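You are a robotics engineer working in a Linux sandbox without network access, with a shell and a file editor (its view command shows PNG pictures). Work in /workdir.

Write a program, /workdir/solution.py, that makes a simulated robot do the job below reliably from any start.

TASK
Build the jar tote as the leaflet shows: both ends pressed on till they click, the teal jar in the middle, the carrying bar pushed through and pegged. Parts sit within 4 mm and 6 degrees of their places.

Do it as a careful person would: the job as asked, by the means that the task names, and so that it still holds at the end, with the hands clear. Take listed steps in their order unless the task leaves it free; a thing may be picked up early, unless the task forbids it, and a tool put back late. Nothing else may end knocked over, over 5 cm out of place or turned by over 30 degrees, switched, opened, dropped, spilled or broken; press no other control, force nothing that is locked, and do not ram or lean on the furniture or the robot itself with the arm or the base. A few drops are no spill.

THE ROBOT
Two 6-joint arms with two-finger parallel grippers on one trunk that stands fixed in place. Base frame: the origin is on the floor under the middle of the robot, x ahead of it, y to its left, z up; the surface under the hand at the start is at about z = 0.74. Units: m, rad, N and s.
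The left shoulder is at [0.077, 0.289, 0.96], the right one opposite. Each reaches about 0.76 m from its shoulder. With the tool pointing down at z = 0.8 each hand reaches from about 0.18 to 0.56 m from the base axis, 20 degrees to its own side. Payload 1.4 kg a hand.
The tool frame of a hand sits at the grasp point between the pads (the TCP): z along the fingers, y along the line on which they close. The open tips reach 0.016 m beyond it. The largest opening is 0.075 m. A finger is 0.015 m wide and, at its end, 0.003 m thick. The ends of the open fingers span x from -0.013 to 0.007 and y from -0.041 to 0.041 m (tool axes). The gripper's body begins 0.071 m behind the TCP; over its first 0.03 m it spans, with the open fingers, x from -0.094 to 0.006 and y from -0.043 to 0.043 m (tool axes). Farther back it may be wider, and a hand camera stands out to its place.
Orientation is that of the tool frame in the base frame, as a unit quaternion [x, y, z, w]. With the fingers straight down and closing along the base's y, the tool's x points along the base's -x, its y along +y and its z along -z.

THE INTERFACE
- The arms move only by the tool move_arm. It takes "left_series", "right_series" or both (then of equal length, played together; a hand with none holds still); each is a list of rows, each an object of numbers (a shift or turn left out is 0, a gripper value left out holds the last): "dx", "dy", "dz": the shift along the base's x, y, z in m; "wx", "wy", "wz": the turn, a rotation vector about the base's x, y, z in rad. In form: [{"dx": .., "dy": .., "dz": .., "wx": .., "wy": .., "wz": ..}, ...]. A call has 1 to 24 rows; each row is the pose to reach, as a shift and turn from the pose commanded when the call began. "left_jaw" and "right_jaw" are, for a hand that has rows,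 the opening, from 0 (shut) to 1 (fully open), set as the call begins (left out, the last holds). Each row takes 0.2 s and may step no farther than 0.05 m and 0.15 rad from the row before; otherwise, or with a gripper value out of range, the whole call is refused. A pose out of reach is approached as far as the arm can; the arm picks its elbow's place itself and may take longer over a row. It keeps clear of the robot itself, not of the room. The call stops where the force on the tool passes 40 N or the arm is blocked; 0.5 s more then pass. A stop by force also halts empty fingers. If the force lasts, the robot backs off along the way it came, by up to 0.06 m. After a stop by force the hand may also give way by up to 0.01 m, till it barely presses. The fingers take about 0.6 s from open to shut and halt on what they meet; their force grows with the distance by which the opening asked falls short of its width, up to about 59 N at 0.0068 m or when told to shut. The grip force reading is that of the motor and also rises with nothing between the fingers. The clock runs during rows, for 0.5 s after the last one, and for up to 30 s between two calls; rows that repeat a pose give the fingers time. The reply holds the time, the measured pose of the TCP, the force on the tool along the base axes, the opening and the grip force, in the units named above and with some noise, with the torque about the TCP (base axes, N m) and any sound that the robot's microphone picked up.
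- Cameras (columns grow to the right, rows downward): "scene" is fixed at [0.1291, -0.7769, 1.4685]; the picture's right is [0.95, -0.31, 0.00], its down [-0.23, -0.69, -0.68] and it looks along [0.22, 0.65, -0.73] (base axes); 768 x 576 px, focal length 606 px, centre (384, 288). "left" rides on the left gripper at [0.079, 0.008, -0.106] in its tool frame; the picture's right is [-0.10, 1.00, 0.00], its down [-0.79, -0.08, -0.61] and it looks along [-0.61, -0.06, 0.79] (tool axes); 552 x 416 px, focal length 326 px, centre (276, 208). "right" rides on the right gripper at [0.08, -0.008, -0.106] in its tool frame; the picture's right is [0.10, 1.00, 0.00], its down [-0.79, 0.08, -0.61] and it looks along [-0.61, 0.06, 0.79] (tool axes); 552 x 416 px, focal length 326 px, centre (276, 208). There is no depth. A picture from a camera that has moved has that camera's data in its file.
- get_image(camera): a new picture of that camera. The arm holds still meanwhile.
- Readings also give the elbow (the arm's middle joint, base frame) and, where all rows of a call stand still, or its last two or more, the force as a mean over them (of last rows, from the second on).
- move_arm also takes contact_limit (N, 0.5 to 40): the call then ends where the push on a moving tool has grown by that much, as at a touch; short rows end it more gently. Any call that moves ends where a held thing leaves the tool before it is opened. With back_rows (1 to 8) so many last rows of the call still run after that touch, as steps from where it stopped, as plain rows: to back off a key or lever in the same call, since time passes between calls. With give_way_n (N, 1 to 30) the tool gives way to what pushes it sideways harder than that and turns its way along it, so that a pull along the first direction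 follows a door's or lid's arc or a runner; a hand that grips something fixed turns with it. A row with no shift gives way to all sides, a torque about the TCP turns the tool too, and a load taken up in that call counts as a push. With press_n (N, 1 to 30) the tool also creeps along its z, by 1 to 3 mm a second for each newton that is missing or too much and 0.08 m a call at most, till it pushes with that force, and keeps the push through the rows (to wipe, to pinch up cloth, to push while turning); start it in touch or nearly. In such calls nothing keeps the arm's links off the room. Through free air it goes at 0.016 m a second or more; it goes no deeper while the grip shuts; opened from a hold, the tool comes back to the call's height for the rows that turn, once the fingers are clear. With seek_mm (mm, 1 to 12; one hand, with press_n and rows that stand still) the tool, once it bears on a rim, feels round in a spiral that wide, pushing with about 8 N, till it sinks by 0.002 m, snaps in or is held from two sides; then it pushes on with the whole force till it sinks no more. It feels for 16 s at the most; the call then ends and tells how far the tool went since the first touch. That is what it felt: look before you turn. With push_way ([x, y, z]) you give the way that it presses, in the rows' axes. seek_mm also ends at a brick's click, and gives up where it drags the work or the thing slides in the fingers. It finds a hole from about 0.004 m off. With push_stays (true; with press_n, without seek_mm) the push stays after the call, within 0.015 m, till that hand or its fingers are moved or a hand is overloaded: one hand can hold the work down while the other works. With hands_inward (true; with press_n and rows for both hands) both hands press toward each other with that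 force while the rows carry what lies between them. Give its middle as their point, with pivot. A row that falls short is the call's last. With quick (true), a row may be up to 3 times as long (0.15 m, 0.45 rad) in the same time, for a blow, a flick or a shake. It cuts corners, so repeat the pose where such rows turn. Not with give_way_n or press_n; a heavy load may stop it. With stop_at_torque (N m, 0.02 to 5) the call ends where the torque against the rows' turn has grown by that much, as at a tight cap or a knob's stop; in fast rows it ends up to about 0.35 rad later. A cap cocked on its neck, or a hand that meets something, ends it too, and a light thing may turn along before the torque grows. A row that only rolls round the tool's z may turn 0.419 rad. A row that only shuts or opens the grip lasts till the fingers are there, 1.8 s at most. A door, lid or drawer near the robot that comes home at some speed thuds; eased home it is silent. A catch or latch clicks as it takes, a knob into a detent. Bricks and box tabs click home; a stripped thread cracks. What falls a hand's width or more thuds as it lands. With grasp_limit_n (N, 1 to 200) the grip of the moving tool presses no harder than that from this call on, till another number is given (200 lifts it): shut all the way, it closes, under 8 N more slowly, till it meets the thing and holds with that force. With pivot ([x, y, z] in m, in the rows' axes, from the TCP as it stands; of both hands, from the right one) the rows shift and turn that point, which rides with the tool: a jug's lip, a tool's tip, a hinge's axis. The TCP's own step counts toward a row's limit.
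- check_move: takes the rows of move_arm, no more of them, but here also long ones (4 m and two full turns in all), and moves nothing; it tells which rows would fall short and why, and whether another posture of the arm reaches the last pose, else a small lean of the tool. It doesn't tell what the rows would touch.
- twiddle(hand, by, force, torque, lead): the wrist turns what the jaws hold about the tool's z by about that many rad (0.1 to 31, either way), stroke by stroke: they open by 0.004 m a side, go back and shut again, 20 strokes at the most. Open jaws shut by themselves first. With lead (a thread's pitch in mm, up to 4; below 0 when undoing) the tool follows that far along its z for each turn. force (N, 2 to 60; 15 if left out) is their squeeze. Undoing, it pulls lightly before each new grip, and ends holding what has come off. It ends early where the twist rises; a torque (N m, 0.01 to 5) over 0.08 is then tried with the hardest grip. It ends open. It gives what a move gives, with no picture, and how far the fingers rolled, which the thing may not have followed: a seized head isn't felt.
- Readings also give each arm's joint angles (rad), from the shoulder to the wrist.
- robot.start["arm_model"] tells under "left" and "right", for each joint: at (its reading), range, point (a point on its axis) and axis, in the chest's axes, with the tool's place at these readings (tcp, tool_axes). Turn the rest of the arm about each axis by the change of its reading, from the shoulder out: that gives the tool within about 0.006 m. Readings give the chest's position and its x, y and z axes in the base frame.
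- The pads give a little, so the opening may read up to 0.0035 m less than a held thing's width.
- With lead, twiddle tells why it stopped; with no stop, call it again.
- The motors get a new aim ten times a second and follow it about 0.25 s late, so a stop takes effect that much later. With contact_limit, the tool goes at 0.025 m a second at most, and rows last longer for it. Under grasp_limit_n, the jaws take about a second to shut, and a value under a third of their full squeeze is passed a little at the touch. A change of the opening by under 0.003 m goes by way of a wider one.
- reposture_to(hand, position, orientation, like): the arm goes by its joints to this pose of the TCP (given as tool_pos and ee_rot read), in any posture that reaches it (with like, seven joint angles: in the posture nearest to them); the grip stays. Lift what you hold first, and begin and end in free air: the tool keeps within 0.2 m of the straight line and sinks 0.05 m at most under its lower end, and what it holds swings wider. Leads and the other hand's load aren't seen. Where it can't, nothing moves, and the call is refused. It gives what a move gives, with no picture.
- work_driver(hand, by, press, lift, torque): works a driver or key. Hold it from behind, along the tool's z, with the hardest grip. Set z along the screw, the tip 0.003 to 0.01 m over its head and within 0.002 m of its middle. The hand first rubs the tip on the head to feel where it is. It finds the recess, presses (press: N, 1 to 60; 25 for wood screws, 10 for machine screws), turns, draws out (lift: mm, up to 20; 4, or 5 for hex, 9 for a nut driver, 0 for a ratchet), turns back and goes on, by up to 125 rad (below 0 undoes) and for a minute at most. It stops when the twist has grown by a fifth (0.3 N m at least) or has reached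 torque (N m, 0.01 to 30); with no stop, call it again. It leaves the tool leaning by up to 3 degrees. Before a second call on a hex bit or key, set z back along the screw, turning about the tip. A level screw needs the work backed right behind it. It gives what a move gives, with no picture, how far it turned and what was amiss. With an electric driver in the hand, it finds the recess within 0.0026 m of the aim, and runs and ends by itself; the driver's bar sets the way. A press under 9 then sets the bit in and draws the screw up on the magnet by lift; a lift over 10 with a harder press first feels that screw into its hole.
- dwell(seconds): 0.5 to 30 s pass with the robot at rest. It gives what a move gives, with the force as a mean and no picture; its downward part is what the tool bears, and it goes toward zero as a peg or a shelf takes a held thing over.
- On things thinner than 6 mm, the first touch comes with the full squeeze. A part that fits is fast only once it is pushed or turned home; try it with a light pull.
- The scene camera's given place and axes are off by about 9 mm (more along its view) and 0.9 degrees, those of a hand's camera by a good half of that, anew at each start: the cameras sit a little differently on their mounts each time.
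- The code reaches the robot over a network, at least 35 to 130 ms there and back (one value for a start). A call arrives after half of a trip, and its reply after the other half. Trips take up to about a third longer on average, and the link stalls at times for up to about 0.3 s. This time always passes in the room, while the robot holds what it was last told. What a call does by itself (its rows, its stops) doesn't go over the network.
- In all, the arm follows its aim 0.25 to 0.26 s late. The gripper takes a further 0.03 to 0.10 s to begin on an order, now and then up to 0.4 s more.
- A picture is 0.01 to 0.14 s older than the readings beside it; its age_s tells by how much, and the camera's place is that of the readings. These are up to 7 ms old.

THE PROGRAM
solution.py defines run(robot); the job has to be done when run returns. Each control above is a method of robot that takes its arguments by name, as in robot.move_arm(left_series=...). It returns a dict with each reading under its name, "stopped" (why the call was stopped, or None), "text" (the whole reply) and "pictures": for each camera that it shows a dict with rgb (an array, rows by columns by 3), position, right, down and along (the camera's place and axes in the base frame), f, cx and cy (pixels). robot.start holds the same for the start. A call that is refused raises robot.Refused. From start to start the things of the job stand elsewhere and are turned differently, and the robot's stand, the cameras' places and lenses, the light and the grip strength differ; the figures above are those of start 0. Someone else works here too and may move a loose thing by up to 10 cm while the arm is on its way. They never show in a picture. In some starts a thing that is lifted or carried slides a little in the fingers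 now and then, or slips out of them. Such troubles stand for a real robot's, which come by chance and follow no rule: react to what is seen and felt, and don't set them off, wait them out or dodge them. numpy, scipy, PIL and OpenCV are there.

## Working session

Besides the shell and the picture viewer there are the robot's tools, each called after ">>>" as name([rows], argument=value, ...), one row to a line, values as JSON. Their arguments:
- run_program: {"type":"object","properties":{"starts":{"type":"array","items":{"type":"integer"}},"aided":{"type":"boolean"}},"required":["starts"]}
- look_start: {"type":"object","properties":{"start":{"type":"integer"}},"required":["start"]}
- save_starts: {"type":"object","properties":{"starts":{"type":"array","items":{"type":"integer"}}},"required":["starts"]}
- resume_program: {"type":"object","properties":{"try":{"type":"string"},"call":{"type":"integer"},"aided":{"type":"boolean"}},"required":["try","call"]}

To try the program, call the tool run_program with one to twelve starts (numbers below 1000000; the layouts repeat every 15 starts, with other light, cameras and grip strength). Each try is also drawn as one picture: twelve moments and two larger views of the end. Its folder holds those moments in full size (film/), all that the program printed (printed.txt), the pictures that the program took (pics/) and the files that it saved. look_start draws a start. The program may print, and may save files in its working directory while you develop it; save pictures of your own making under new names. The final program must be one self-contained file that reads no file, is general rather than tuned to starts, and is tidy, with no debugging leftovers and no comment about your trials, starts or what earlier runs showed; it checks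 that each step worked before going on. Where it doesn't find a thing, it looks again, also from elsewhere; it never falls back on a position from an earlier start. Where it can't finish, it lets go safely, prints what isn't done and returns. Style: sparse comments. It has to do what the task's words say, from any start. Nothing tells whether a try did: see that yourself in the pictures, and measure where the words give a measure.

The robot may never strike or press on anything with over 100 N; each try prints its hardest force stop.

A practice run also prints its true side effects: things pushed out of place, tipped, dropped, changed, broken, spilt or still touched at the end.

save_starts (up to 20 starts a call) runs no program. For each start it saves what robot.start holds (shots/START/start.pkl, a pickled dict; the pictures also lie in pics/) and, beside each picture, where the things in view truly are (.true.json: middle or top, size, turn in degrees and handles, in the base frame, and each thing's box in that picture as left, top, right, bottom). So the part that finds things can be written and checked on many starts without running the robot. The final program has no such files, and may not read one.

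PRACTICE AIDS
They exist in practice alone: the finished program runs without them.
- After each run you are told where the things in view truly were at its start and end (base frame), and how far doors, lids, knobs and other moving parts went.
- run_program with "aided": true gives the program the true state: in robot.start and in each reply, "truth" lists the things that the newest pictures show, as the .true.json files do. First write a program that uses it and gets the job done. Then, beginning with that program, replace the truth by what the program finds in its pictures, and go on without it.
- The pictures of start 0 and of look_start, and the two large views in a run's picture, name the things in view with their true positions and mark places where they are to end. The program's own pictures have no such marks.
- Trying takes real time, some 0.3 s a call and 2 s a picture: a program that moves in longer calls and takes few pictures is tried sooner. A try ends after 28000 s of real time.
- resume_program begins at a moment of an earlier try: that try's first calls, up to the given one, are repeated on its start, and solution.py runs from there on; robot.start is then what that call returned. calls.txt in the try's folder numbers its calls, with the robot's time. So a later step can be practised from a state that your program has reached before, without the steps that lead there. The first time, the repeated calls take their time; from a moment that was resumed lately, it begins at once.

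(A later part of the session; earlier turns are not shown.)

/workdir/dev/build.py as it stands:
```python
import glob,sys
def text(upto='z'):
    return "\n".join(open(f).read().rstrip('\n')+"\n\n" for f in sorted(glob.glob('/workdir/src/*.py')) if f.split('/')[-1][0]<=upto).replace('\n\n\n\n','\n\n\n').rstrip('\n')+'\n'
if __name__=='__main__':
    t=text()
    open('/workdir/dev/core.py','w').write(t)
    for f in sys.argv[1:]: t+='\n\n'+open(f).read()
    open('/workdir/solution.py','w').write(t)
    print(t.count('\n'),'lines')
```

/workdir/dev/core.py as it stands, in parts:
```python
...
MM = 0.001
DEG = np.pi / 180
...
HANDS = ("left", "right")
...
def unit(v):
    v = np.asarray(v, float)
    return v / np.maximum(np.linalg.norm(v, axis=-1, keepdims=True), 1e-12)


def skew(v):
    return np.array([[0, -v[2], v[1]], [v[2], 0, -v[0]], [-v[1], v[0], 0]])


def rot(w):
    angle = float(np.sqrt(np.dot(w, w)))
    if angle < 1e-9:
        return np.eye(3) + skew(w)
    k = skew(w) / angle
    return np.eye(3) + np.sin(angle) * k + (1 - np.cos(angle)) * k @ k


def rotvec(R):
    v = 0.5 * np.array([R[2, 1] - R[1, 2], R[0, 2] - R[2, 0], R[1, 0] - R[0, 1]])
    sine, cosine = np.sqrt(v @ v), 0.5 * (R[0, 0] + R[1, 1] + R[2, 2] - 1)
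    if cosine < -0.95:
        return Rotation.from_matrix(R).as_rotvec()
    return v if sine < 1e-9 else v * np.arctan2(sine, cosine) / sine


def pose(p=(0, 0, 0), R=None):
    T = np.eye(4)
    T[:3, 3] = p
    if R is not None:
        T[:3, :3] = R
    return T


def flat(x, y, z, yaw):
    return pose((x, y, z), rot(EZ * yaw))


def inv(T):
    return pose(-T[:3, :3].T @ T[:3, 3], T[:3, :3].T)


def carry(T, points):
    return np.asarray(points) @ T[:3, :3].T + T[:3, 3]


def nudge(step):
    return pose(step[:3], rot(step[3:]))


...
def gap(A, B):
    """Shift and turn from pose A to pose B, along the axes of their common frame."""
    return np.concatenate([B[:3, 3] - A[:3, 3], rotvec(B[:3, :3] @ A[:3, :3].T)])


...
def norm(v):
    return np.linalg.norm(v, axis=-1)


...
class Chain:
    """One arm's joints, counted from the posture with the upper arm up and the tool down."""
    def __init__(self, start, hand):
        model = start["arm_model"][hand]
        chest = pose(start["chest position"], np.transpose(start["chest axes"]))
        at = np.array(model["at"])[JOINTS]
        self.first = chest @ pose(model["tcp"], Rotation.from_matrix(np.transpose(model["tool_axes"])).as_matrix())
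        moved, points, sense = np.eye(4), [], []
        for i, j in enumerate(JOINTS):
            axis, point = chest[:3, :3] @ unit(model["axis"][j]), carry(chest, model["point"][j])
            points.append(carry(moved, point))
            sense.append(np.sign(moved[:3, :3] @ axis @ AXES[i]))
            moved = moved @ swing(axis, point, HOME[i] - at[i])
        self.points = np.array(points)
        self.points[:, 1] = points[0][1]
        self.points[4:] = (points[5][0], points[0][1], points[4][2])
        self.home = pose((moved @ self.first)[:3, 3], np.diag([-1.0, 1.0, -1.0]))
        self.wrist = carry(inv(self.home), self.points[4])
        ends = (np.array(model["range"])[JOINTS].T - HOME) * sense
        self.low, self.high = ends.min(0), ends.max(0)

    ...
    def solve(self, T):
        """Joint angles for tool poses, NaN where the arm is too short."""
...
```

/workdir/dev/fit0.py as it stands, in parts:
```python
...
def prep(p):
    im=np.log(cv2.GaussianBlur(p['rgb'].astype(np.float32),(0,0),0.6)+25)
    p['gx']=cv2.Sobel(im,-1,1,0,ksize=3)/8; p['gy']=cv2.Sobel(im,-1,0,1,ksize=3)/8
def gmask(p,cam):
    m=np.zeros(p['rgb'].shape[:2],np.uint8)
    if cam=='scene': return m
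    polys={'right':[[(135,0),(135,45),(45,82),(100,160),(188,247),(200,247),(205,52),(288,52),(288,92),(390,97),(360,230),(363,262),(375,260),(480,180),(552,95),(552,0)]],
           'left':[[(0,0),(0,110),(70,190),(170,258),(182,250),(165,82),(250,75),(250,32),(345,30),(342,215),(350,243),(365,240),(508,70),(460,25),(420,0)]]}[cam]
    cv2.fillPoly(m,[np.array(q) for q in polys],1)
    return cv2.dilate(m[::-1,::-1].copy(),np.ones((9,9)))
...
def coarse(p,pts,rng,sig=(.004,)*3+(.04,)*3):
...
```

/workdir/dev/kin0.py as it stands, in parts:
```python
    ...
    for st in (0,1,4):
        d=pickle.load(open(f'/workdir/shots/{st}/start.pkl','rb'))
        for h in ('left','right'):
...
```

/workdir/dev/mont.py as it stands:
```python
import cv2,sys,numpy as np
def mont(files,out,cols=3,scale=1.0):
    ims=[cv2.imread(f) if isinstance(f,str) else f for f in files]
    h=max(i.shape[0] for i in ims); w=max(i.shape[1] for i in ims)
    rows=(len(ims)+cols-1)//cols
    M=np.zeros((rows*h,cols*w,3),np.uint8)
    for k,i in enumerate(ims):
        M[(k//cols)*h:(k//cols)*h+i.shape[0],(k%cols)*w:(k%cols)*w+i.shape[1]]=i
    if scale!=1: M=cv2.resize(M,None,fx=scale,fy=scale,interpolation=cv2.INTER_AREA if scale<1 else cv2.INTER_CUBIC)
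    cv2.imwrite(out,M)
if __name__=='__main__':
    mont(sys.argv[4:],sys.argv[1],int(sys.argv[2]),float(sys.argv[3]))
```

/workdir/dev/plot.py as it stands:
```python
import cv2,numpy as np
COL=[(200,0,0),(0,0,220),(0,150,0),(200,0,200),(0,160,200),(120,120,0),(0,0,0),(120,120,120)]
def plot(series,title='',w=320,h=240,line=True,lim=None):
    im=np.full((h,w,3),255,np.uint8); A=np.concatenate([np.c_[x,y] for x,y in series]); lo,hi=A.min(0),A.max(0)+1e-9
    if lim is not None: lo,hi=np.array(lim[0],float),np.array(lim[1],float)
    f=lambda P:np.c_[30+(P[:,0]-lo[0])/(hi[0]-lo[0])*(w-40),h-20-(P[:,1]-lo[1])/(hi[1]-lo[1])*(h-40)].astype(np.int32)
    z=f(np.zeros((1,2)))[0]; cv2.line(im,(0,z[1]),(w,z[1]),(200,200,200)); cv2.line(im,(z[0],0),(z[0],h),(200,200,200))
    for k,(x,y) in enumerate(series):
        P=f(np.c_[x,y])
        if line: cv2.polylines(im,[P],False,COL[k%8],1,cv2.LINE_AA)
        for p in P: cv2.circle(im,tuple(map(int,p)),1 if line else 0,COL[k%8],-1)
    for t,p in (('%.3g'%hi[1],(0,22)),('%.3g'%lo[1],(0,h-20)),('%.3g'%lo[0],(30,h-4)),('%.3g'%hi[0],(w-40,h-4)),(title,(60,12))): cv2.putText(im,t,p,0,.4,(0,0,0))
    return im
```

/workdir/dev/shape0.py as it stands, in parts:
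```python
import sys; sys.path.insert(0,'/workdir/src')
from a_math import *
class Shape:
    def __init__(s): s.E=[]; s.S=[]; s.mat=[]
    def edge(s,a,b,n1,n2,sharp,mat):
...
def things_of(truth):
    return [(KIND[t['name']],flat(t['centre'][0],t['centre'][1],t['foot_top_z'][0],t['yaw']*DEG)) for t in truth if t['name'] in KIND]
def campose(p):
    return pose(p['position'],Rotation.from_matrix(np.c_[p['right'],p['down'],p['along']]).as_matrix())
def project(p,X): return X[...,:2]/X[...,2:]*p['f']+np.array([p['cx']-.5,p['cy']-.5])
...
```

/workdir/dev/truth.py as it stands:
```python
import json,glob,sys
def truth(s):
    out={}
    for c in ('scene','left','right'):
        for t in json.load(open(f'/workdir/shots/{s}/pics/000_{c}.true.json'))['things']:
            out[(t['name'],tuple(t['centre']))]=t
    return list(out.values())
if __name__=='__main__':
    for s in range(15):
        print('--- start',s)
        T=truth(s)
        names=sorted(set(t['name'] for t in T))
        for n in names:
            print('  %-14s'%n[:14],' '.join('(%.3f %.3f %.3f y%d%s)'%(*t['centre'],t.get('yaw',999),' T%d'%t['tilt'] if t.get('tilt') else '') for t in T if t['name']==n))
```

>>> run_program(starts=[5], aided=true)

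```text
start 5: the program ran to its end; ended at 202 s after 132 calls; force stops 0; side effects: none; picture: runs/010_start5/film.png
truly, at the start (base frame, m): tote floor middle [0.443, 0.0, 0.751], turned 85.0 degrees; turned peg middle [0.26, -0.102, 0.766], turned -31.0 degrees; turned peg middle [0.326, -0.102, 0.766], turned -88.0 degrees; side slat middle [0.547, -0.019, 0.754], turned -91.0 degrees; side slat middle [0.593, 0.04, 0.754], turned -86.0 degrees; side slat middle [0.32, 0.291, 0.754], turned -90.0 degrees; side slat middle [0.354, 0.331, 0.754], turned 92.0 degrees; painted jar middle [0.517, -0.261, 0.77], turned 152.0 degrees; painted jar middle [0.317, -0.278, 0.77], turned 114.0 degrees; painted jar middle [0.43, -0.247, 0.77], turned -84.0 degrees; carrying bar middle [0.477, -0.174, 0.748], turned -2.0 degrees; tote end middle [0.503, 0.318, 0.833], turned -102.0 degrees; tote end middle [0.488, 0.25, 0.833], turned -102.0 degrees; slotted stand middle [0.496, 0.284, 0.758], turned -102.0 degrees; peg block middle [0.345, -0.355, 0.754], turned -90.0 degrees; leaflet middle [0.743, 0.004, 0.873], turned -92.0 degrees
truly, at the end (base frame, m): tote floor middle [0.443, 0.0, 0.751], turned 85.0 degrees; turned peg middle [0.26, -0.102, 0.766], turned -31.0 degrees; turned peg middle [0.326, -0.102, 0.766], turned -88.0 degrees; side slat middle [0.547, -0.019, 0.754], turned -91.0 degrees; side slat middle [0.593, 0.04, 0.754], turned -86.0 degrees; side slat middle [0.32, 0.291, 0.754], turned -90.0 degrees; side slat middle [0.354, 0.331, 0.754], turned 92.0 degrees; painted jar middle [0.517, -0.261, 0.77], turned 152.0 degrees; painted jar middle [0.317, -0.278, 0.77], turned 114.0 degrees; painted jar middle [0.43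, -0.247, 0.77], turned -84.0 degrees; carrying bar middle [0.477, -0.174, 0.748], turned -2.0 degrees; tote end middle [0.503, 0.318, 0.833], turned -102.0 degrees; tote end middle [0.488, 0.25, 0.833], turned -102.0 degrees; peg block middle [0.345, -0.355, 0.754], turned -90.0 degrees; slotted stand middle [0.496, 0.284, 0.758], turned -102.0 degrees; leaflet middle [0.743, 0.004, 0.873], turned -92.0 degrees
```

View /workdir/dev/m1.png

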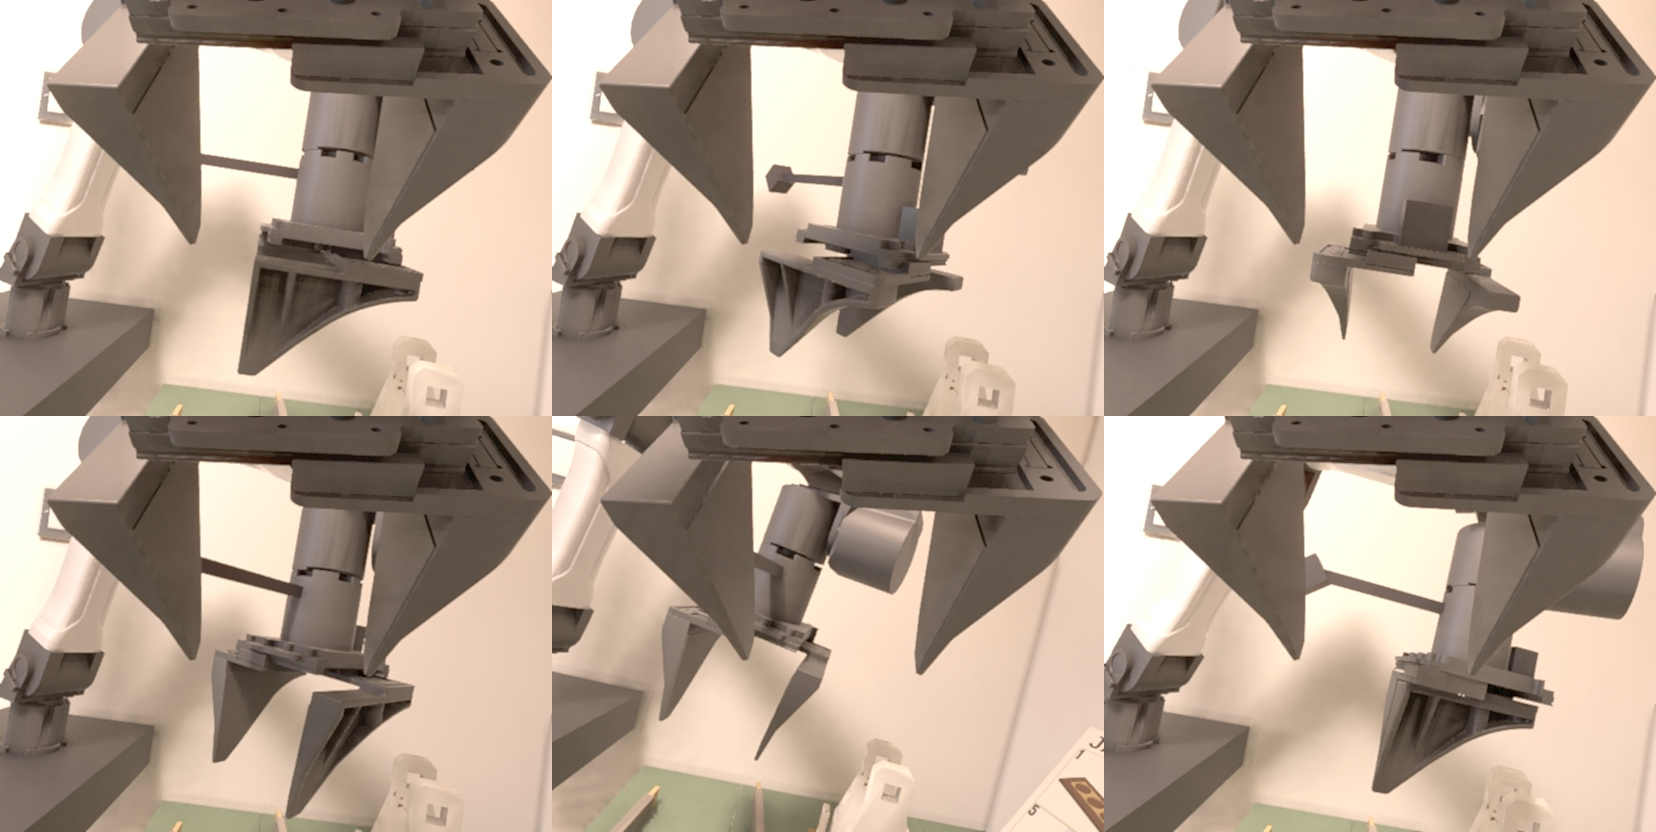

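```bash
cd /workdir/dev; export OMP_NUM_THREADS=1 OPENBLAS_NUM_THREADS=1; python - <<'E'
from core import *
import pickle
from plot import plot
from mont import mont
np.set_printoptions(precision=1,suppress=True,linewidth=200)
O=pickle.load(open('../runs/010_start5/log.pkl','rb')); d=pickle.load(open('/workdir/shots/5/start.pkl','rb')); ims=[]
for i,h in enumerate(HANDS):
    c=Chain(d,h); T0=O['still'][0][i]; A=[];Q=[]
    for k,v in O.items():
        E=np.array([gap(T0,t[i]) for t in v])*1000; q=np.array([c.solve(t[i])-c.solve(T0) for t in v])*1000; A.append(E);Q.append(q)
        print(h,'%-13s'%k,E.mean(0),'sd',E.std(0),'dsd',np.diff(E,axis=0).std(0)/1.41,'q',np.diff(q,axis=0).std(0)/1.41)
    A=np.concatenate(A);Q=np.concatenate(Q); x=np.arange(len(A))
    ims+=[plot([(x,A[:,j]) for j in range(3)],h+' xyz',560,330),plot([(x,A[:,j]) for j in range(3,6)],h+' rot',560,330),plot([(x,Q[:,j]) for j in range(6)],h+' q',560,330)]
mont(ims,'m1.png',3)
E
```

```text
left still         [ 0.2 -0.3  0.4 -0.  -1.2  0. ] sd [0.1 0.2 0.2 0.  1.  0. ] dsd [0.  0.  0.  0.  0.3 0. ] q [0.1 0.3 0.5 0.5 0.1 0.1]
left up12          [  5.   -2.2   1.8  -4.1 -12.9   1.6] sd [0.8 0.6 1.3 2.  3.1 1.1] dsd [0.7 0.5 1.3 1.8 2.6 1.2] q [1.6 0.9 5.  3.1 1.  1.1]
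left up12slow      [ 4.4 -1.9  0.5 -2.1 -9.5  1.7] sd [0.5 0.4 0.7 1.  1.8 1.1] dsd [0.5 0.4 0.7 0.9 1.8 1.1] q [1.2 0.5 2.4 1.7 0.8 0.6]
left up30          [ 4.4 -2.1  0.3 -1.2 -9.7  1.9] sd [0.4 0.3 0.7 1.  1.6 1. ] dsd [0.4 0.3 0.6 1.  1.6 1.1] q [1.1 0.7 1.8 1.4 0.7 0.4]
left still2        [ 4.4 -1.9  0.2 -0.3 -8.7  2. ] sd [0.  0.2 0.2 0.  0.9 0. ] dsd [0.  0.  0.  0.  0.3 0. ] q [0.1 0.3 0.4 0.4 0.2 0.1]
left up30veryslow  [ 4.3 -1.9  0.1  0.2 -8.9  2.1] sd [0.6 0.4 0.9 1.3 2.3 1. ] dsd [0.5 0.5 0.9 1.3 2.1 1. ] q [1.2 0.7 3.7 2.8 0.8 0.7]
left back          [ 4.5 -1.5  0.2  1.1 -8.7  3.4] sd [0.4 0.5 1.1 1.  2.  1. ] dsd [0.5 0.5 1.1 0.9 2.2 1. ] q [1.1 0.6 4.  3.4 0.8 1.3]
right still         [ 0.3  0.3  0.   0.  -1.  -0. ] sd [0.1 0.2 0.  0.  1.  0. ] dsd [0.1 0.  0.  0.  0.4 0. ] q [0.1 0.4 0.5 0.5 0.1 0.1]
right up12          [ 10.4   4.2   1.6   7.5 -18.2  -1. ] sd [1.4 0.8 1.3 1.5 2.9 1.2] dsd [0.9 0.5 1.  1.2 2.8 1. ] q [1.  1.8 4.2 3.4 1.5 1.1]
right up12slow      [ 10.2   4.1  -0.1   4.5 -11.4  -1. ] sd [0.6 0.4 0.5 1.3 2.8 1. ] dsd [0.5 0.4 0.4 1.2 2.6 1. ] q [0.7 0.9 1.7 2.9 0.6 0.8]
right up30          [ 11.1   4.9   2.    6.2 -17.9  -1.1] sd [0.8 0.5 0.8 0.8 2.1 1.2] dsd [1.  0.6 1.  0.6 2.3 1.1] q [1.3 1.5 4.9 3.  0.6 0.5]
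right still2        [ 10.9   4.4   2.3   5.3 -16.3  -1.9] sd [0.1 0.1 0.2 1.  1.  0. ] dsd [0.  0.  0.1 0.4 0.5 0. ] q [0.2 0.5 0.7 0.7 0.4 0.2]
right up30veryslow  [ 10.5   4.3   1.3   4.5 -15.9  -1. ] sd [0.5 0.4 0.5 0.8 1.3 1. ] dsd [0.5 0.3 0.5 0.9 1.4 1.1] q [0.8 1.2 2.8 2.7 0.7 1. ]
right back          [ 11.    4.5   1.8   4.9 -18.4  -0.8] sd [0.6 0.4 0.8 1.  1.3 1. ] dsd [0.7 0.4 0.8 1.1 1.5 1.1] q [1.2 1.6 3.9 2.7 0.8 0.6]
```

View /workdir/dev/m1.png

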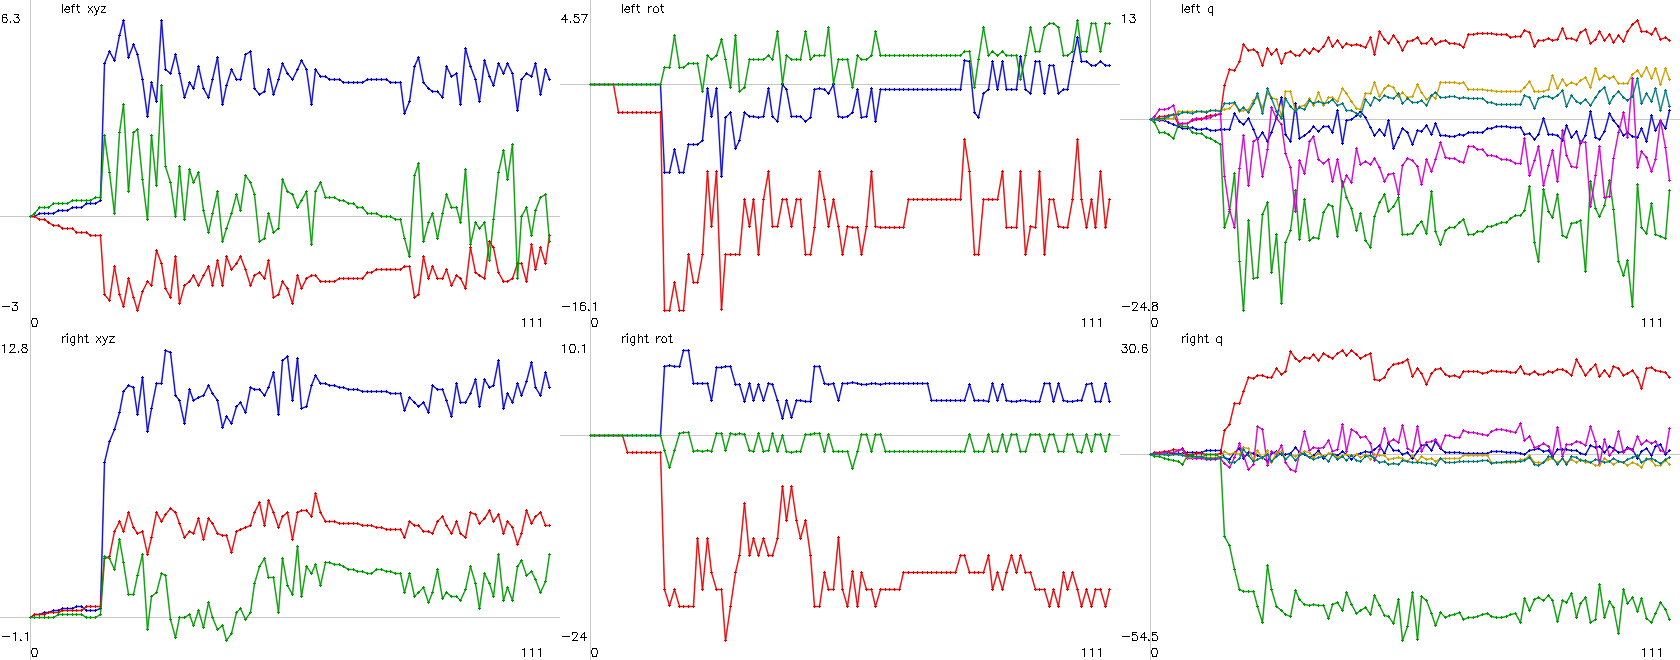

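```bash
cd /workdir; python - <<'E'
import re
s=open('src/a_math.py').read()
s=s.replace('''def nudge(step):
    return pose(step[:3], rot(step[3:]))
''','''def screw(twist):
    return pose(twist[:3] + skew(twist[3:]) @ twist[:3] / 2, rot(twist[3:]))


def unscrew(T):
    w = rotvec(T[:3, :3])
    return np.concatenate([np.linalg.solve(np.eye(3) + skew(w) / 2, T[:3, 3]), w])
''')
open('src/a_math.py','w').write(s)
s=open('dev/shape0.py').read()
s=s.replace("from a_math import *\n","from a_math import *\ndef nudge(step): return pose(step[:3], rot(step[3:]))\n")
open('dev/shape0.py','w').write(s)
E
cat > src/c_shapes.py <<'E'
# ---------------------------------------------------------------- shapes, drawn in millimetres

GREEN, DARK, LIGHT, WHITE, GREY, TEAL, BLACK, OTHER = range(8)


def circle(radius, z, x=0.0, y=0.0, sides=24):
    a = np.arange(sides) * 2 * np.pi / sides
    return np.c_[x + radius * np.cos(a), y + radius * np.sin(a), np.full(sides, z)]


def oblong(x0, x1, y0, y1, z):
    return [(x0, y0, z), (x1, y0, z), (x1, y1, z), (x0, y1, z)]


def mirrored(half):
    return half + [(-y, z) for y, z in half[::-1]]


class Shape:
    """Edges to match in pictures, and convex lumps that hide things and stand in the way."""

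    def __init__(self):
        self.edges, self.lumps = [], []

    def loft(self, rings, paint, solid=True):
        """A skin over rings that run anticlockwise round its axis; clockwise ones make a hole."""
        rings = np.array(rings, float) * MM
        ahead = np.roll(rings, -1, 1)
        sides = unit(np.cross((ahead - rings)[:-1] + (ahead - rings)[1:], np.diff(rings, axis=0)))
        cap = np.broadcast_to(unit(rings[-1].mean(0) - rings[0].mean(0)), rings[:1].shape)
        faces = np.concatenate([-cap, sides, cap])
        for a, b, left, right in ((rings, ahead, faces[:-1], faces[1:]),
                                  (rings[:-1], rings[1:], np.roll(sides, 1, 1), sides)):
            for row in np.concatenate([a, b, left, right], -1).reshape(-1, 12):
                self.edges.append(np.r_[row, paint])
        if solid:
            step = 2 if rings.shape[1] > 12 else 1
            self.lumps += [(np.r_[a[::step], b[::step]], paint) for a, b in zip(rings, rings[1:])]
        return self

    def box(self, x0, x1, y0, y1, z0, z1, paint):
        return self.loft([oblong(x0, x1, y0, y1, z) for z in (z0, z1)], paint)

    def lathe(self, profile, paint, x=0.0, y=0.0, sides=24):
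        return self.loft([circle(r, z, x, y, sides) for r, z in profile], paint)

    def bore(self, radius, z0, z1, paint, x=0.0, y=0.0):
        return self.loft([circle(radius, z, x, y)[::-1] for z in (z0, z1)], paint, solid=False)

    def plate(self, outline, half, paint, solid=True):
        return self.loft([[(x, y, z) for y, z in outline] for x in (-half, half)], paint, solid)

    def done(self, spacing=0.005):
        edges = np.array(self.edges)
        pieces = np.ceil(norm(edges[:, 3:6] - edges[:, :3]) / 0.012).astype(int)
        self.group = np.repeat(np.arange(len(edges)), pieces)
        edges = edges[self.group]
        self.step = (edges[:, 3:6] - edges[:, :3]) / pieces[self.group, None]
        self.start = edges[:, :3] + self.step * np.concatenate([np.arange(n) for n in pieces])[:, None]
        self.left, self.right, self.paint = edges[:, 6:9], edges[:, 9:12], edges[:, 12].astype(int)
        self.sharp = (self.left * self.right).sum(1) < 0.6
        hulls = [ConvexHull(points) for points, _ in self.lumps]
        planes = [np.unique(np.round(hull.equations, 6), axis=0) for hull in hulls]
        most = max(map(len, planes))
        self.planes = np.array([np.r_[p, np.repeat(p[:1], most - len(p), 0)] for p in planes])
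        self.corners = np.unique(np.concatenate([points for points, _ in self.lumps]), axis=0)
        self.low, self.high = self.corners.min(0), self.corners.max(0)
        self.middle = (self.low + self.high) / 2
        self.bounds = np.c_[np.r_[np.eye(3), -np.eye(3)], np.r_[-self.high, self.low]][None]
        self.sprinkle(hulls, spacing)
        return self

    def sprinkle(self, hulls, spacing):
        rng, dots = np.random.default_rng(0), []
        for hull, (_, paint) in zip(hulls, self.lumps):
            corners = hull.points[hull.simplices]
            area = norm(np.cross(corners[:, 1] - corners[:, 0], corners[:, 2] - corners[:, 0]))
            face = rng.choice(len(area), int(hull.area / spacing ** 2) + 1, p=area / area.sum())
            points = np.einsum("nc,ncd->nd", rng.dirichlet([1, 1, 1], len(face)), corners[face])
            dots.append(np.c_[points, hull.equations[face, :3], np.full(len(face), paint)])
        dots = rng.permutation(np.concatenate(dots))
        dots = dots[self.distance(dots[:, :3] + 0.2 * MM * dots[:, 3:6]) > 0]
        self.dots, self.normals, self.dot_paint = dots[:, :3], dots[:, 3:6], dots[:, 6].astype(int)

    def distance(self, points):
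        planes = self.planes.reshape(-1, 4)
        return (points @ planes[:, :3].T + planes[:, 3]).reshape(-1, *self.planes.shape[:2]).max(2).min(1)

    def hides(self, eye, points, grow):
        hidden = np.ones(len(points), bool)
        for planes in (self.bounds, self.planes):
            outside = planes[..., :3] @ eye + planes[..., 3] - grow
            rate = ((points[hidden] - eye) @ planes.reshape(-1, 4)[:, :3].T).reshape(-1, *outside.shape) + 1e-12
            t = -outside / rate
            hidden[hidden] = (np.where(rate < 0, t, 0).max(2) < np.where(rate > 0, t, 1).min(2)).any(1)
            if not hidden.any():
                break
        return hidden


G = dict(f_t=11, i_x=101.5, i_y=33, i_z=17.5, w_r=26.4, w_x=68, p_x=115, p_y=20, p_r=2.7, p_z=21,
         e_w=39.5, e_sz=66, e_hw=22, e_nz=125, e_cz=163, e_cw=14.5, e_h=8.75, e_hz=146.3, e_pi=46.5, e_pz=71, e_pc=3, e_pcz=4, e_s0=10, e_t=8,
         s_x=106.3, s_t=3, s_y=6, b_x=133.5, b_r=3.3, j_l=21.2, j_lz=49, j_sz=41, j_n=19.5, j_nz=47.5, j_b=3.5, j_bz=3.5,
         g_r=2.7, g_z=22, g_z2=27.5, g_z3=34, g_z4=40, g_w=5, g_c=2.7, g_cz=2.7, g_t=1, g_tz=2, st_a=35, st_g=8.8, st_w=12, st_b=7.5, pb_y=27, pb_r=3.8,
         n0f=6.5, n0b=-6, n0i=0, n0o=3, n1z=-13, n1f=6.5, n1b=-32, n1i=1.5, n1o=8, n2z=-48, n2f=5.5, n2b=-66, n2i=3.5, n2o=25)


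def make_shapes(G=G):
    g = type("g", (), G)
    floor = Shape().box(-130, 130, -55, 55, 0, g.f_t, DARK).box(-g.i_x, g.i_x, -g.i_y, g.i_y, g.f_t, g.i_z, LIGHT)
    for x in (-g.w_x, 0, g.w_x):
        floor.bore(g.w_r, g.f_t, g.i_z, LIGHT, x)
    for x, y in itertools.product((-g.p_x, g.p_x), (-g.p_y, g.p_y)):
        floor.lathe([(g.p_r, g.f_t), (g.p_r, g.p_z), (1, 23)], LIGHT, x, y, 12)

    post = [(55, 0), (55, g.e_pz), (g.e_pi + g.e_pc, g.e_pz), (g.e_pi, g.e_pz - g.e_pcz), (g.e_pi, g.e_s0)]
    body, head = [(g.e_w, g.e_s0), (g.e_w, g.e_sz), (g.e_hw, g.e_nz)], [(g.e_hw, g.e_cz), (g.e_cw, 171)]
    under, over = g.e_hz - g.e_h, g.e_hz + g.e_h
    end = Shape().plate(mirrored(post + body + head), g.e_t, WHITE, solid=False)
    end.plate(mirrored([(-g.e_h, under), (-g.e_h, over)]), g.e_t, WHITE, solid=False)
    cheek = [(g.e_h, under), (g.e_hw, under), (g.e_hw, over), (g.e_h, over)]
    for outline in (mirrored([(55, 0), (55, g.e_s0)]), mirrored(body), mirrored([(g.e_hw, g.e_nz), (g.e_hw, under)]),
                    mirrored([(g.e_hw, over)] + head), post, cheek, np.multiply(post, (-1, 1)), np.multiply(cheek, (-1, 1))):
        end.lumps += Shape().plate(outline, g.e_t, WHITE).lumps

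    slat = Shape().box(-g.s_x, g.s_x, -g.s_y, g.s_y, 0, 28, GREY)
    slat.box(-127, -g.s_x, -g.s_t, g.s_t, 0, 28, LIGHT).box(g.s_x, 127, -g.s_t, g.s_t, 0, 28, LIGHT)
    bar = Shape().box(-147, 147, -8, 8, -8, 8, DARK).bore(g.b_r, -8, 8, DARK, -g.b_x).bore(g.b_r, -8, 8, DARK, g.b_x)
    peg = Shape().lathe([(g.g_r - g.g_t, 0), (g.g_r, g.g_tz), (g.g_r, g.g_z)], DARK, sides=16)
    peg.lathe([(7, g.g_z), (7, g.g_z2), (g.g_w, g.g_z3), (7, g.g_z4), (7, 53 - g.g_cz), (7 - g.g_c, 53)], DARK, sides=16)
    stand = Shape().box(-65, 65, -65, 65, 0, g.st_b, LIGHT)
    for x in (-g.st_a - g.st_g - g.st_w, -g.st_a + g.st_g, g.st_a - g.st_g - g.st_w, g.st_a + g.st_g):
        stand.box(x, x + g.st_w, -65, 65, g.st_b, 36, LIGHT)
    block = Shape().box(-22.5, 22.5, -50, 50, 0, 28, LIGHT)
    block.bore(g.pb_r, 6, 28, LIGHT, y=-g.pb_y).bore(g.pb_r, 6, 28, LIGHT, y=g.pb_y)
    shapes = dict(floor=floor, end=end, slat=slat, bar=bar, peg=peg, stand=stand, block=block)
    for kind, paint in (("jar", WHITE), ("teal jar", TEAL)):
        shapes[kind] = Shape().lathe([(25 - g.j_b, 0), (25, g.j_bz), (25, g.j_sz), (g.j_n, g.j_nz)], paint, sides=32)
        shapes[kind].lathe([(g.j_l, g.j_lz), (g.j_l, 60)], GREY, sides=32)
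    sections = [(g.n2b, g.n2f, g.n2i, g.n2o, g.n2z), (g.n1b, g.n1f, g.n1i, g.n1o, g.n1z), (g.n0b, g.n0f, g.n0i, g.n0o, 16)]
    shapes["finger+"] = Shape().loft([oblong(*section) for section in sections], BLACK)
    shapes["finger-"] = Shape().loft([oblong(x0, x1, -y1, -y0, z) for x0, x1, y0, y1, z in sections], BLACK)
    return {kind: shape.done(0.002 if kind == "peg" else 0.005) for kind, shape in shapes.items()}


SHAPES = make_shapes()
E
export OMP_NUM_THREADS=1 OPENBLAS_NUM_THREADS=1; python dev/build.py; cd dev; python - <<'E'
import time; t=time.time()
from core import *
t=time.time(); make_shapes(); print(time.time()-t)
for k,s in SHAPES.items(): print(k,s.planes.shape,len(s.start),len(s.dots),len(s.corners))
import json
print(json.load(open('../shots/0/pics/000_scene.true.json')))
E
```

```text
340 lines
0.18475770950317383
floor (10, 14, 4) 684 2812 160
end (8, 8, 4) 210 1503 60
slat (3, 6, 4) 136 823 24
bar (1, 6, 4) 308 774 8
peg (7, 10, 4) 272 452 72
stand (5, 6, 4) 340 2803 40
block (1, 6, 4) 256 685 8
jar (4, 18, 4) 416 598 96
teal jar (4, 18, 4) 416 598 96
finger+ (2, 6, 4) 63 354 12
finger- (2, 6, 4) 63 347 12
{'time_s': 0.0, 'things': [{'name': 'tote floor', 'centre': [0.384, -0.024, 0.751], 'size': [0.26, 0.11, 0.023], 'yaw': -91.0, 'tilt': 0, 'foot_top_z': [0.74, 0.763], 'box': [341, 192, 445, 305]}, {'name': 'turned peg', 'centre': [0.24, -0.507, 0.766], 'size': [0.014, 0.014, 0.053], 'yaw': 113.0, 'tilt': 0, 'foot_top_z': [0.74, 0.793], 'box': [393, 511, 406, 536]}, {'name': 'turned peg', 'centre': [0.31, -0.492, 0.766], 'size': [0.014, 0.014, 0.053], 'yaw': 152.0, 'tilt': 0, 'foot_top_z': [0.74, 0.793], 'box': [444, 482, 458, 507]}, {'name': 'side slat', 'centre': [0.481, -0.038, 0.754], 'size': [0.254, 0.012, 0.028], 'yaw': -93.0, 'tilt': 0, 'foot_top_z':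 [0.74, 0.768], 'box': [421, 185, 472, 291]}, {'name': 'side slat', 'centre': [0.293, 0.004, 0.754], 'size': [0.254, 0.012, 0.028], 'yaw': -90.0, 'tilt': 0, 'foot_top_z': [0.74, 0.768], 'box': [317, 191, 356, 297]}, {'name': 'side slat', 'centre': [0.237, 0.205, 0.754], 'size': [0.254, 0.012, 0.028], 'yaw': -94.0, 'tilt': 0, 'foot_top_z': [0.74, 0.768], 'box': [273, 137, 293, 227]}, {'name': 'side slat', 'centre': [0.396, 0.268, 0.754], 'size': [0.254, 0.012, 0.028], 'yaw': 96.0, 'tilt': 0, 'foot_top_z': [0.74, 0.768], 'box': [330, 117, 367, 179]}, {'name': 'painted jar', 'centre': [0.447, -0.324, 0.77], 'size': [0.05, 0.05, 0.06], 'yaw': -41.0, 'tilt': 0, 'foot_top_z': [0.74, 0.8], 'box': [476, 335, 514, 384]}, {'name': 'painted jar', 'centre': [0.257, -0.313, 0.77], 'size': [0.05, 0.05, 0.06], 'yaw': 3.0, 'tilt': 0, 'foot_top_z': [0.74, 0.8], 'box': [348, 361, 385, 412]}, {'name': 'painted jar', 'centre': [0.33, -0.315, 0.77], 'size': [0.05, 0.05, 0.06], 'yaw': -101.0, 'tilt': 0, 'foot_top_z': [0.74, 0.8], 'box': [399, 349, 435, 399]}, {'name': 'carrying bar', 'centre': [0.402, -0.235, 0.748], 'size': [0.294, 0.016, 0.016], 'yaw': -5.0, 'tilt': 0, 'foot_top_z': [0.74, 0.756], 'box': [348, 308, 535, 353]}, {'name': 'tote end', 'centre': [0.519, 0.258, 0.833], 'size': [0.016, 0.11, 0.171], 'yaw': -99.0, 'tilt': 0, 'foot_top_z': [0.748, 0.919], 'box': [413, 65, 438, 130]}, {'name': 'tote end', 'centre': [0.508, 0.189, 0.833], 'size': [0.016, 0.11, 0.171], 'yaw': -99.0, 'tilt': 0, 'foot_top_z': [0.748, 0.919], 'box': [399, 82, 445, 150]}, {'name': 'slotted stand', 'centre': [0.513, 0.224, 0.758], 'size': [0.13, 0.13, 0.036], 'yaw': -99.0, 'tilt': 0, 'foot_top_z': [0.74, 0.776], 'box': [408, 124, 450, 175]}, {'name': 'peg block', 'centre': [0.295, -0.405, 0.754], 'size': [0.045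, 0.1, 0.028], 'yaw': -90.0, 'tilt': 0, 'foot_top_z': [0.74, 0.768], 'box': [373, 413, 457, 472]}, {'name': 'leaflet', 'centre': [0.713, 0.013, 0.873], 'size': [0.42, 0.193, 0.265], 'yaw': -87.0, 'tilt': 0, 'foot_top_z': [0.74, 1.005], 'box': [455, 12, 698, 286]}]}
```

```bash
cd /workdir/dev; export OMP_NUM_THREADS=1 OPENBLAS_NUM_THREADS=1; cat > col.py <<'E'
from core import *
import pickle,json
from truth import truth
from fit0 import prep,gmask,points,coarse
import shape0
from mont import mont
KIND=shape0.KIND
S0=shape0.shapes({**shape0.G,**json.load(open('G.json'))})
rng=np.random.default_rng(0); out=[]
for st in range(15):
    d=pickle.load(open(f'../shots/{st}/start.pkl','rb')); th=shape0.things_of(truth(st))
    teal=min((T[0,3],i) for i,(k,T) in enumerate(th) if k=='jar')[1]
    for cam in ('left','right'):
        p=d['pictures'][cam]; prep(p); m=gmask(p,cam); C=shape0.campose(p)
        for it in range(2):
            pts=points(S0,th,C,p,m)
            if sum(len(q['u']) for q in pts)<50: sc=0; break
            z,sc=coarse(p,pts,rng,np.array((.005,)*3+(.05,)*3)*(1,.4)[it]); C=C@inv(shape0.nudge(z))
        print(st,cam,round(sc,2),end='; ')
        out.append((st,cam,C,sc))
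pickle.dump(out,open('startcams.pkl','wb'))
ims=[pickle.load(open(f'../shots/{st}/start.pkl','rb'))['pictures'][cam]['rgb'][::-1,::-1,::-1] for st in range(15) for cam in ('left','right')]
mont(ims,'m1.png',6,.55)
E
time python col.py
```

```text
0 left 0.79; 0 right 0.79; 1 left 0.82; 1 right 0.79; 2 left 0.79; 2 right 0.85; 3 left 0.72; 3 right 0.83; 4 left 0.85; 4 right 0.77; 5 left 0.78; 5 right 0.75; 6 left 0.67; 6 right 0.8; 7 left 0.81; 7 right 0.84; 8 left 0.78; 8 right 0.78; 9 left 0.76; 9 right 0.83; 10 left 0.77; 10 right 0.76; 11 left 0.74; 11 right 0.86; 12 left 0.78; 12 right 0.8; 13 left 0.74; 13 right 0.76; 14 left 0.81; 14 right 0.75; 
real	1m16.934s
user	0m32.542s
sys	0m43.464s
```

View /workdir/dev/m1.png

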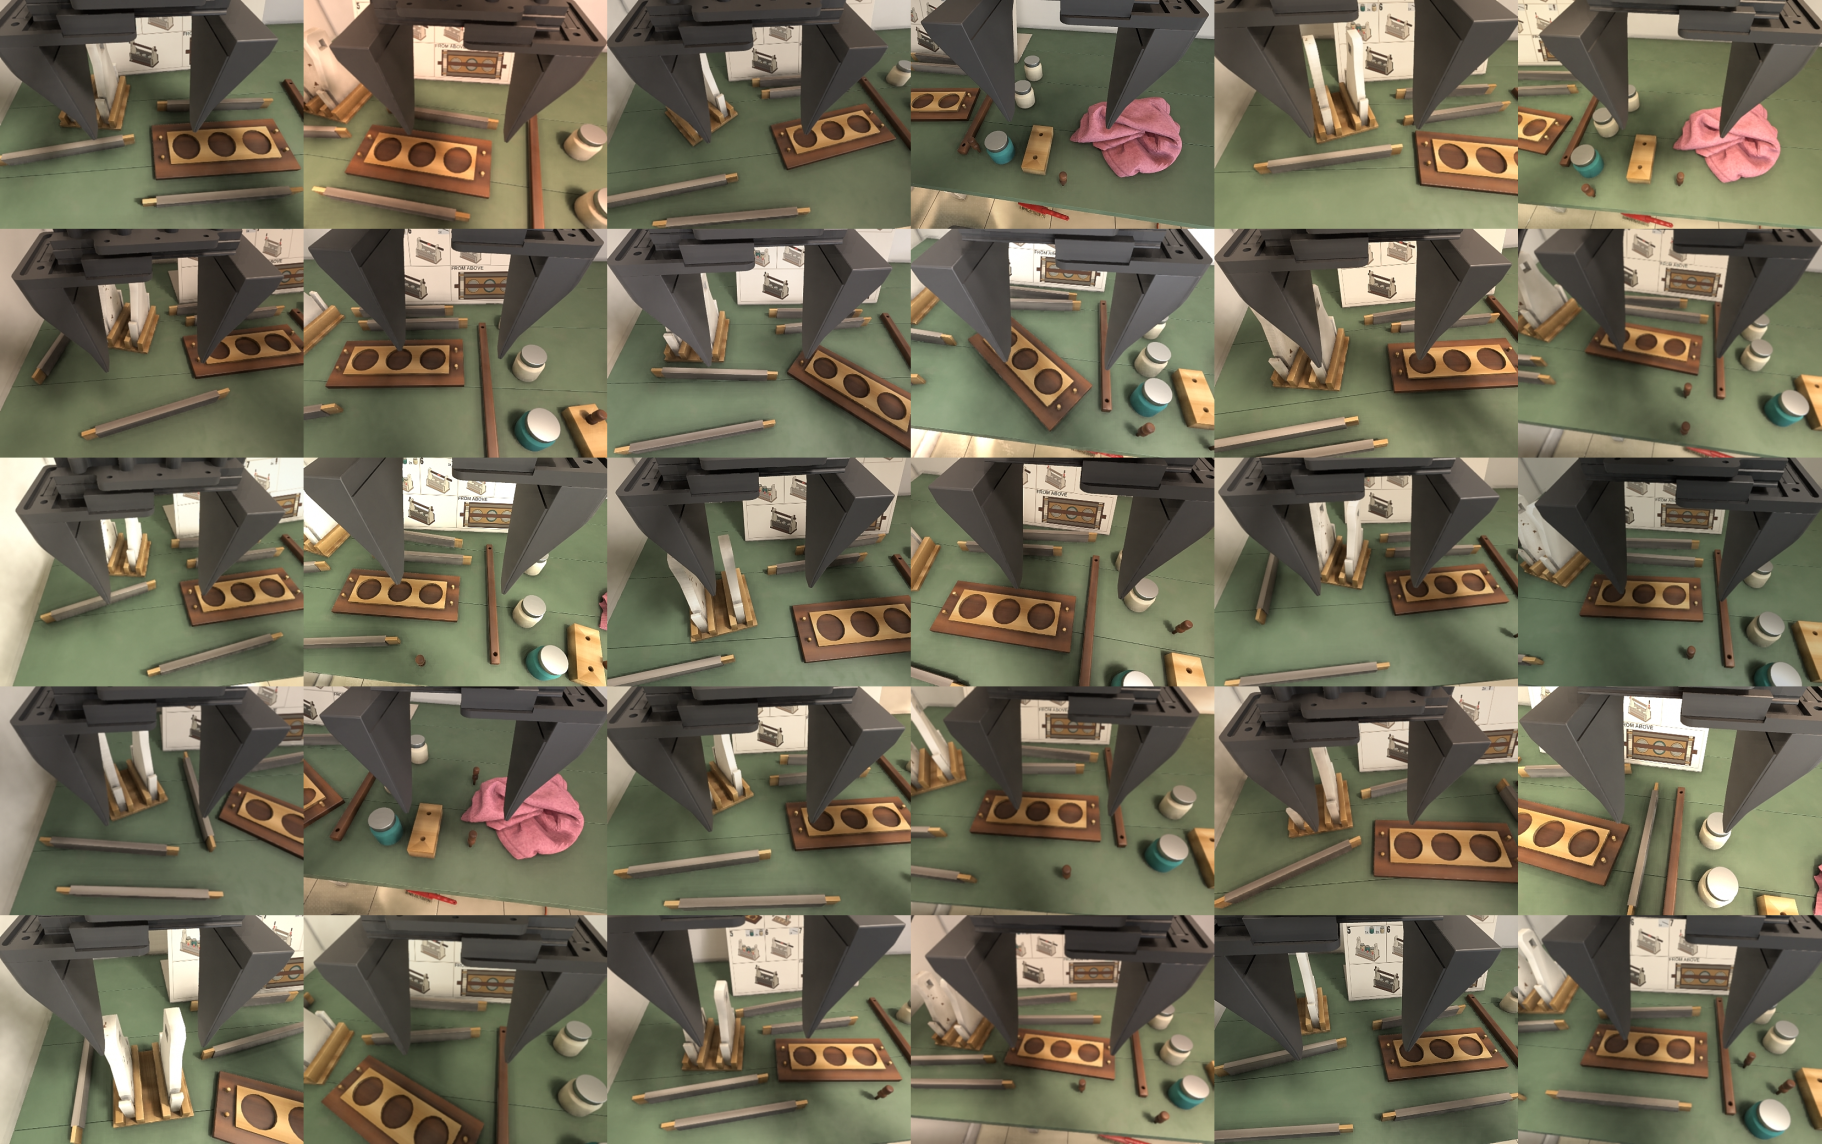

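```bash
cd /workdir/dev; export OMP_NUM_THREADS=1 OPENBLAS_NUM_THREADS=1 MALLOC_MMAP_THRESHOLD_=1000000000 MALLOC_TRIM_THRESHOLD_=2000000000; cat > dv.py <<'E'
from core import *
import pickle,json
from truth import truth
from mont import mont
np.set_printoptions(precision=2,suppress=True,linewidth=200)
U6=np.repeat([MM,DEG],3)
KIND={'tote floor':'floor','tote end':'end','side slat':'slat','carrying bar':'bar','painted jar':'jar','turned peg':'peg','slotted stand':'stand','peg block':'block'}
def things_of(tr):
    out=[[KIND[t['name']],flat(t['centre'][0],t['centre'][1],t['foot_top_z'][0]+(.008 if 'bar' in t['name'] else 0),t['yaw']*DEG)] for t in tr if t['name'] in KIND]
    jars=[o for o in out if o[0]=='jar']
    if len(jars)==3: min(jars,key=lambda o:o[1][0,3])[0]='teal jar'
    return out
def campose(p): return pose(p['position'],Rotation.from_matrix(np.c_[p['right'],p['down'],p['along']]).as_matrix())
def start(st): return pickle.load(open(f'/workdir/shots/{st}/start.pkl','rb'))
E
cat > col2.py <<'E'
from dv import *
from fit0 import gmask
from plot import plot
from shape0 import project
data=[(start(st)['pictures'][cam],cam,C,st) for st,cam,C,sc in pickle.load(open('startcams.pkl','rb'))]
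for st in (0,13): data+=[(l['pic'],l['cam'],l['C'],st) for l in pickle.load(open(f'cal{st}.pkl','rb'))[1] if l['tag']=='rand'][::3]
F=[[] for i in range(8)]; rng=np.random.default_rng(0); refs=[]
for p,cam,C,st in data:
    th=things_of(truth(st)); m=gmask(p,cam); L=np.log(cv2.GaussianBlur(p['rgb'].astype(np.float32),(0,0),1)+8)
    f=np.dstack([L[...,0]-L[...,1],L[...,2]-L[...,1],L[...,1]])
    g=(f[...,0]+f[...,1]<-.25)&(f[...,0]<.04)&(f[...,0]>-.5)&(m==0); ref=np.median(f[g],0); refs.append(ref); f=f-ref
    lab=np.full(m.shape,-1,int); cover=m.copy()
    for k,W in th:
        s=SHAPES[k]; T=inv(C)@W; X=carry(T,s.dots); n=s.normals@T[:3,:3].T
        ok=((X*n).sum(1)<-.25*norm(X))&(X[:,2]>.03)
        if k=='floor': ok&=~((s.dots[:,2]>.012)&(norm(np.c_[(s.dots[:,0]+.034)%.068-.034,s.dots[:,1]])<.029))
        for k2,W2 in th:
            T2=inv(inv(C)@W2); ok[ok]=~SHAPES[k2].hides(T2[:3,3],carry(T2,X[ok]),-.0003 if W2 is W else .003) if ok.any() else False
        u=np.round(project(p,X)).astype(int); ok&=(u>=0).all(1)&(u[:,0]<552)&(u[:,1]<416); ok[ok]=m[u[ok,1],u[ok,0]]==0
        for c in set(s.dot_paint):
            v=u[ok&(s.dot_paint==c)][:150]; F[c]+=list(f[v[:,1],v[:,0]])
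        Xc=carry(T,s.corners)
        if Xc[:,2].min()>.02: cv2.fillConvexPoly(cover,cv2.convexHull(project(p,Xc).astype(np.int32)),1)
    cover=cv2.dilate(cover,np.ones((5,5)))
    v,u=np.nonzero(cover==0); i=rng.choice(len(v),600); v,u=v[i],u[i]
    D=np.c_[(u+.5-276)/p['f'],(v+.5-208)/p['f'],np.ones(len(u))]@C[:3,:3].T; P=C[:3,3]+D*((.74-C[2,3])/D[:,2])[:,None]
    on=(P[:,0]>.25)&(P[:,0]<.6)&(np.abs(P[:,1])<.4)
    F[0]+=list(f[v[on],u[on]]); F[7]+=list(f[v[~on],u[~on]][(f[v[~on],u[~on]][:,0]>.1)])
    v,u=np.nonzero(cv2.erode(m,np.ones((31,31)))); i=rng.choice(len(v),200); F[6]+=list(f[v[i],u[i]])
print(np.mean(refs,0),np.std(refs,0),np.min(refs,0),np.max(refs,0))
pickle.dump(F,open('col.pkl','wb')); ims=[]
for ax,lim in (((0,1),((-.9,-.7),(1,.7))),((0,2),((-.9,-1.3),(1,1.3)))):
    for c in range(8):
        A=np.array(F[c]); A=A[rng.permutation(len(A))[:3000]]
        ims.append(plot([(A[:,ax[0]],A[:,ax[1]])],'GREEN DARK LIGHT WHITE GREY TEAL BLACK OTHER'.split()[c],400,330,False,lim))
        if ax==(0,1): print(c,len(F[c]),np.median(A,0),np.percentile(A,5,0),np.percentile(A,95,0))
mont(ims,'m1.png',4)
E
time python col2.py
```

```text
[-0.05 -0.27  4.86] [0.04 0.03 0.12] [-0.12 -0.34  4.63] [ 0.04 -0.22  5.16]
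0 20157 [0.   0.   0.01] [-0.02 -0.02 -0.54] [0.03 0.03 0.24]
1 19038 [ 0.4  -0.05 -0.51] [ 0.14 -0.15 -1.22] [ 0.48  0.03 -0.05]
2 23295 [ 0.33 -0.17 -0.11] [ 0.17 -0.26 -0.83] [ 0.4  -0.05  0.45]
3 12347 [0.15 0.13 0.29] [ 0.06 -0.03 -0.44] [0.2  0.2  0.67]
4 24333 [ 0.16  0.12 -0.2 ] [ 0.09  0.04 -0.79] [0.21 0.18 0.33]
5 1629 [-0.43  0.12 -0.44] [-0.52  0.05 -0.88] [-0.1   0.22  0.13]
6 12000 [ 0.13  0.18 -0.69] [ 0.07  0.1  -1.23] [0.18 0.24 0.39]
7 9328 [0.15 0.15 0.28] [ 0.11  0.02 -0.83] [0.34 0.22 0.66]
real	0m14.794s
user	0m5.539s
sys	0m9.158s
```

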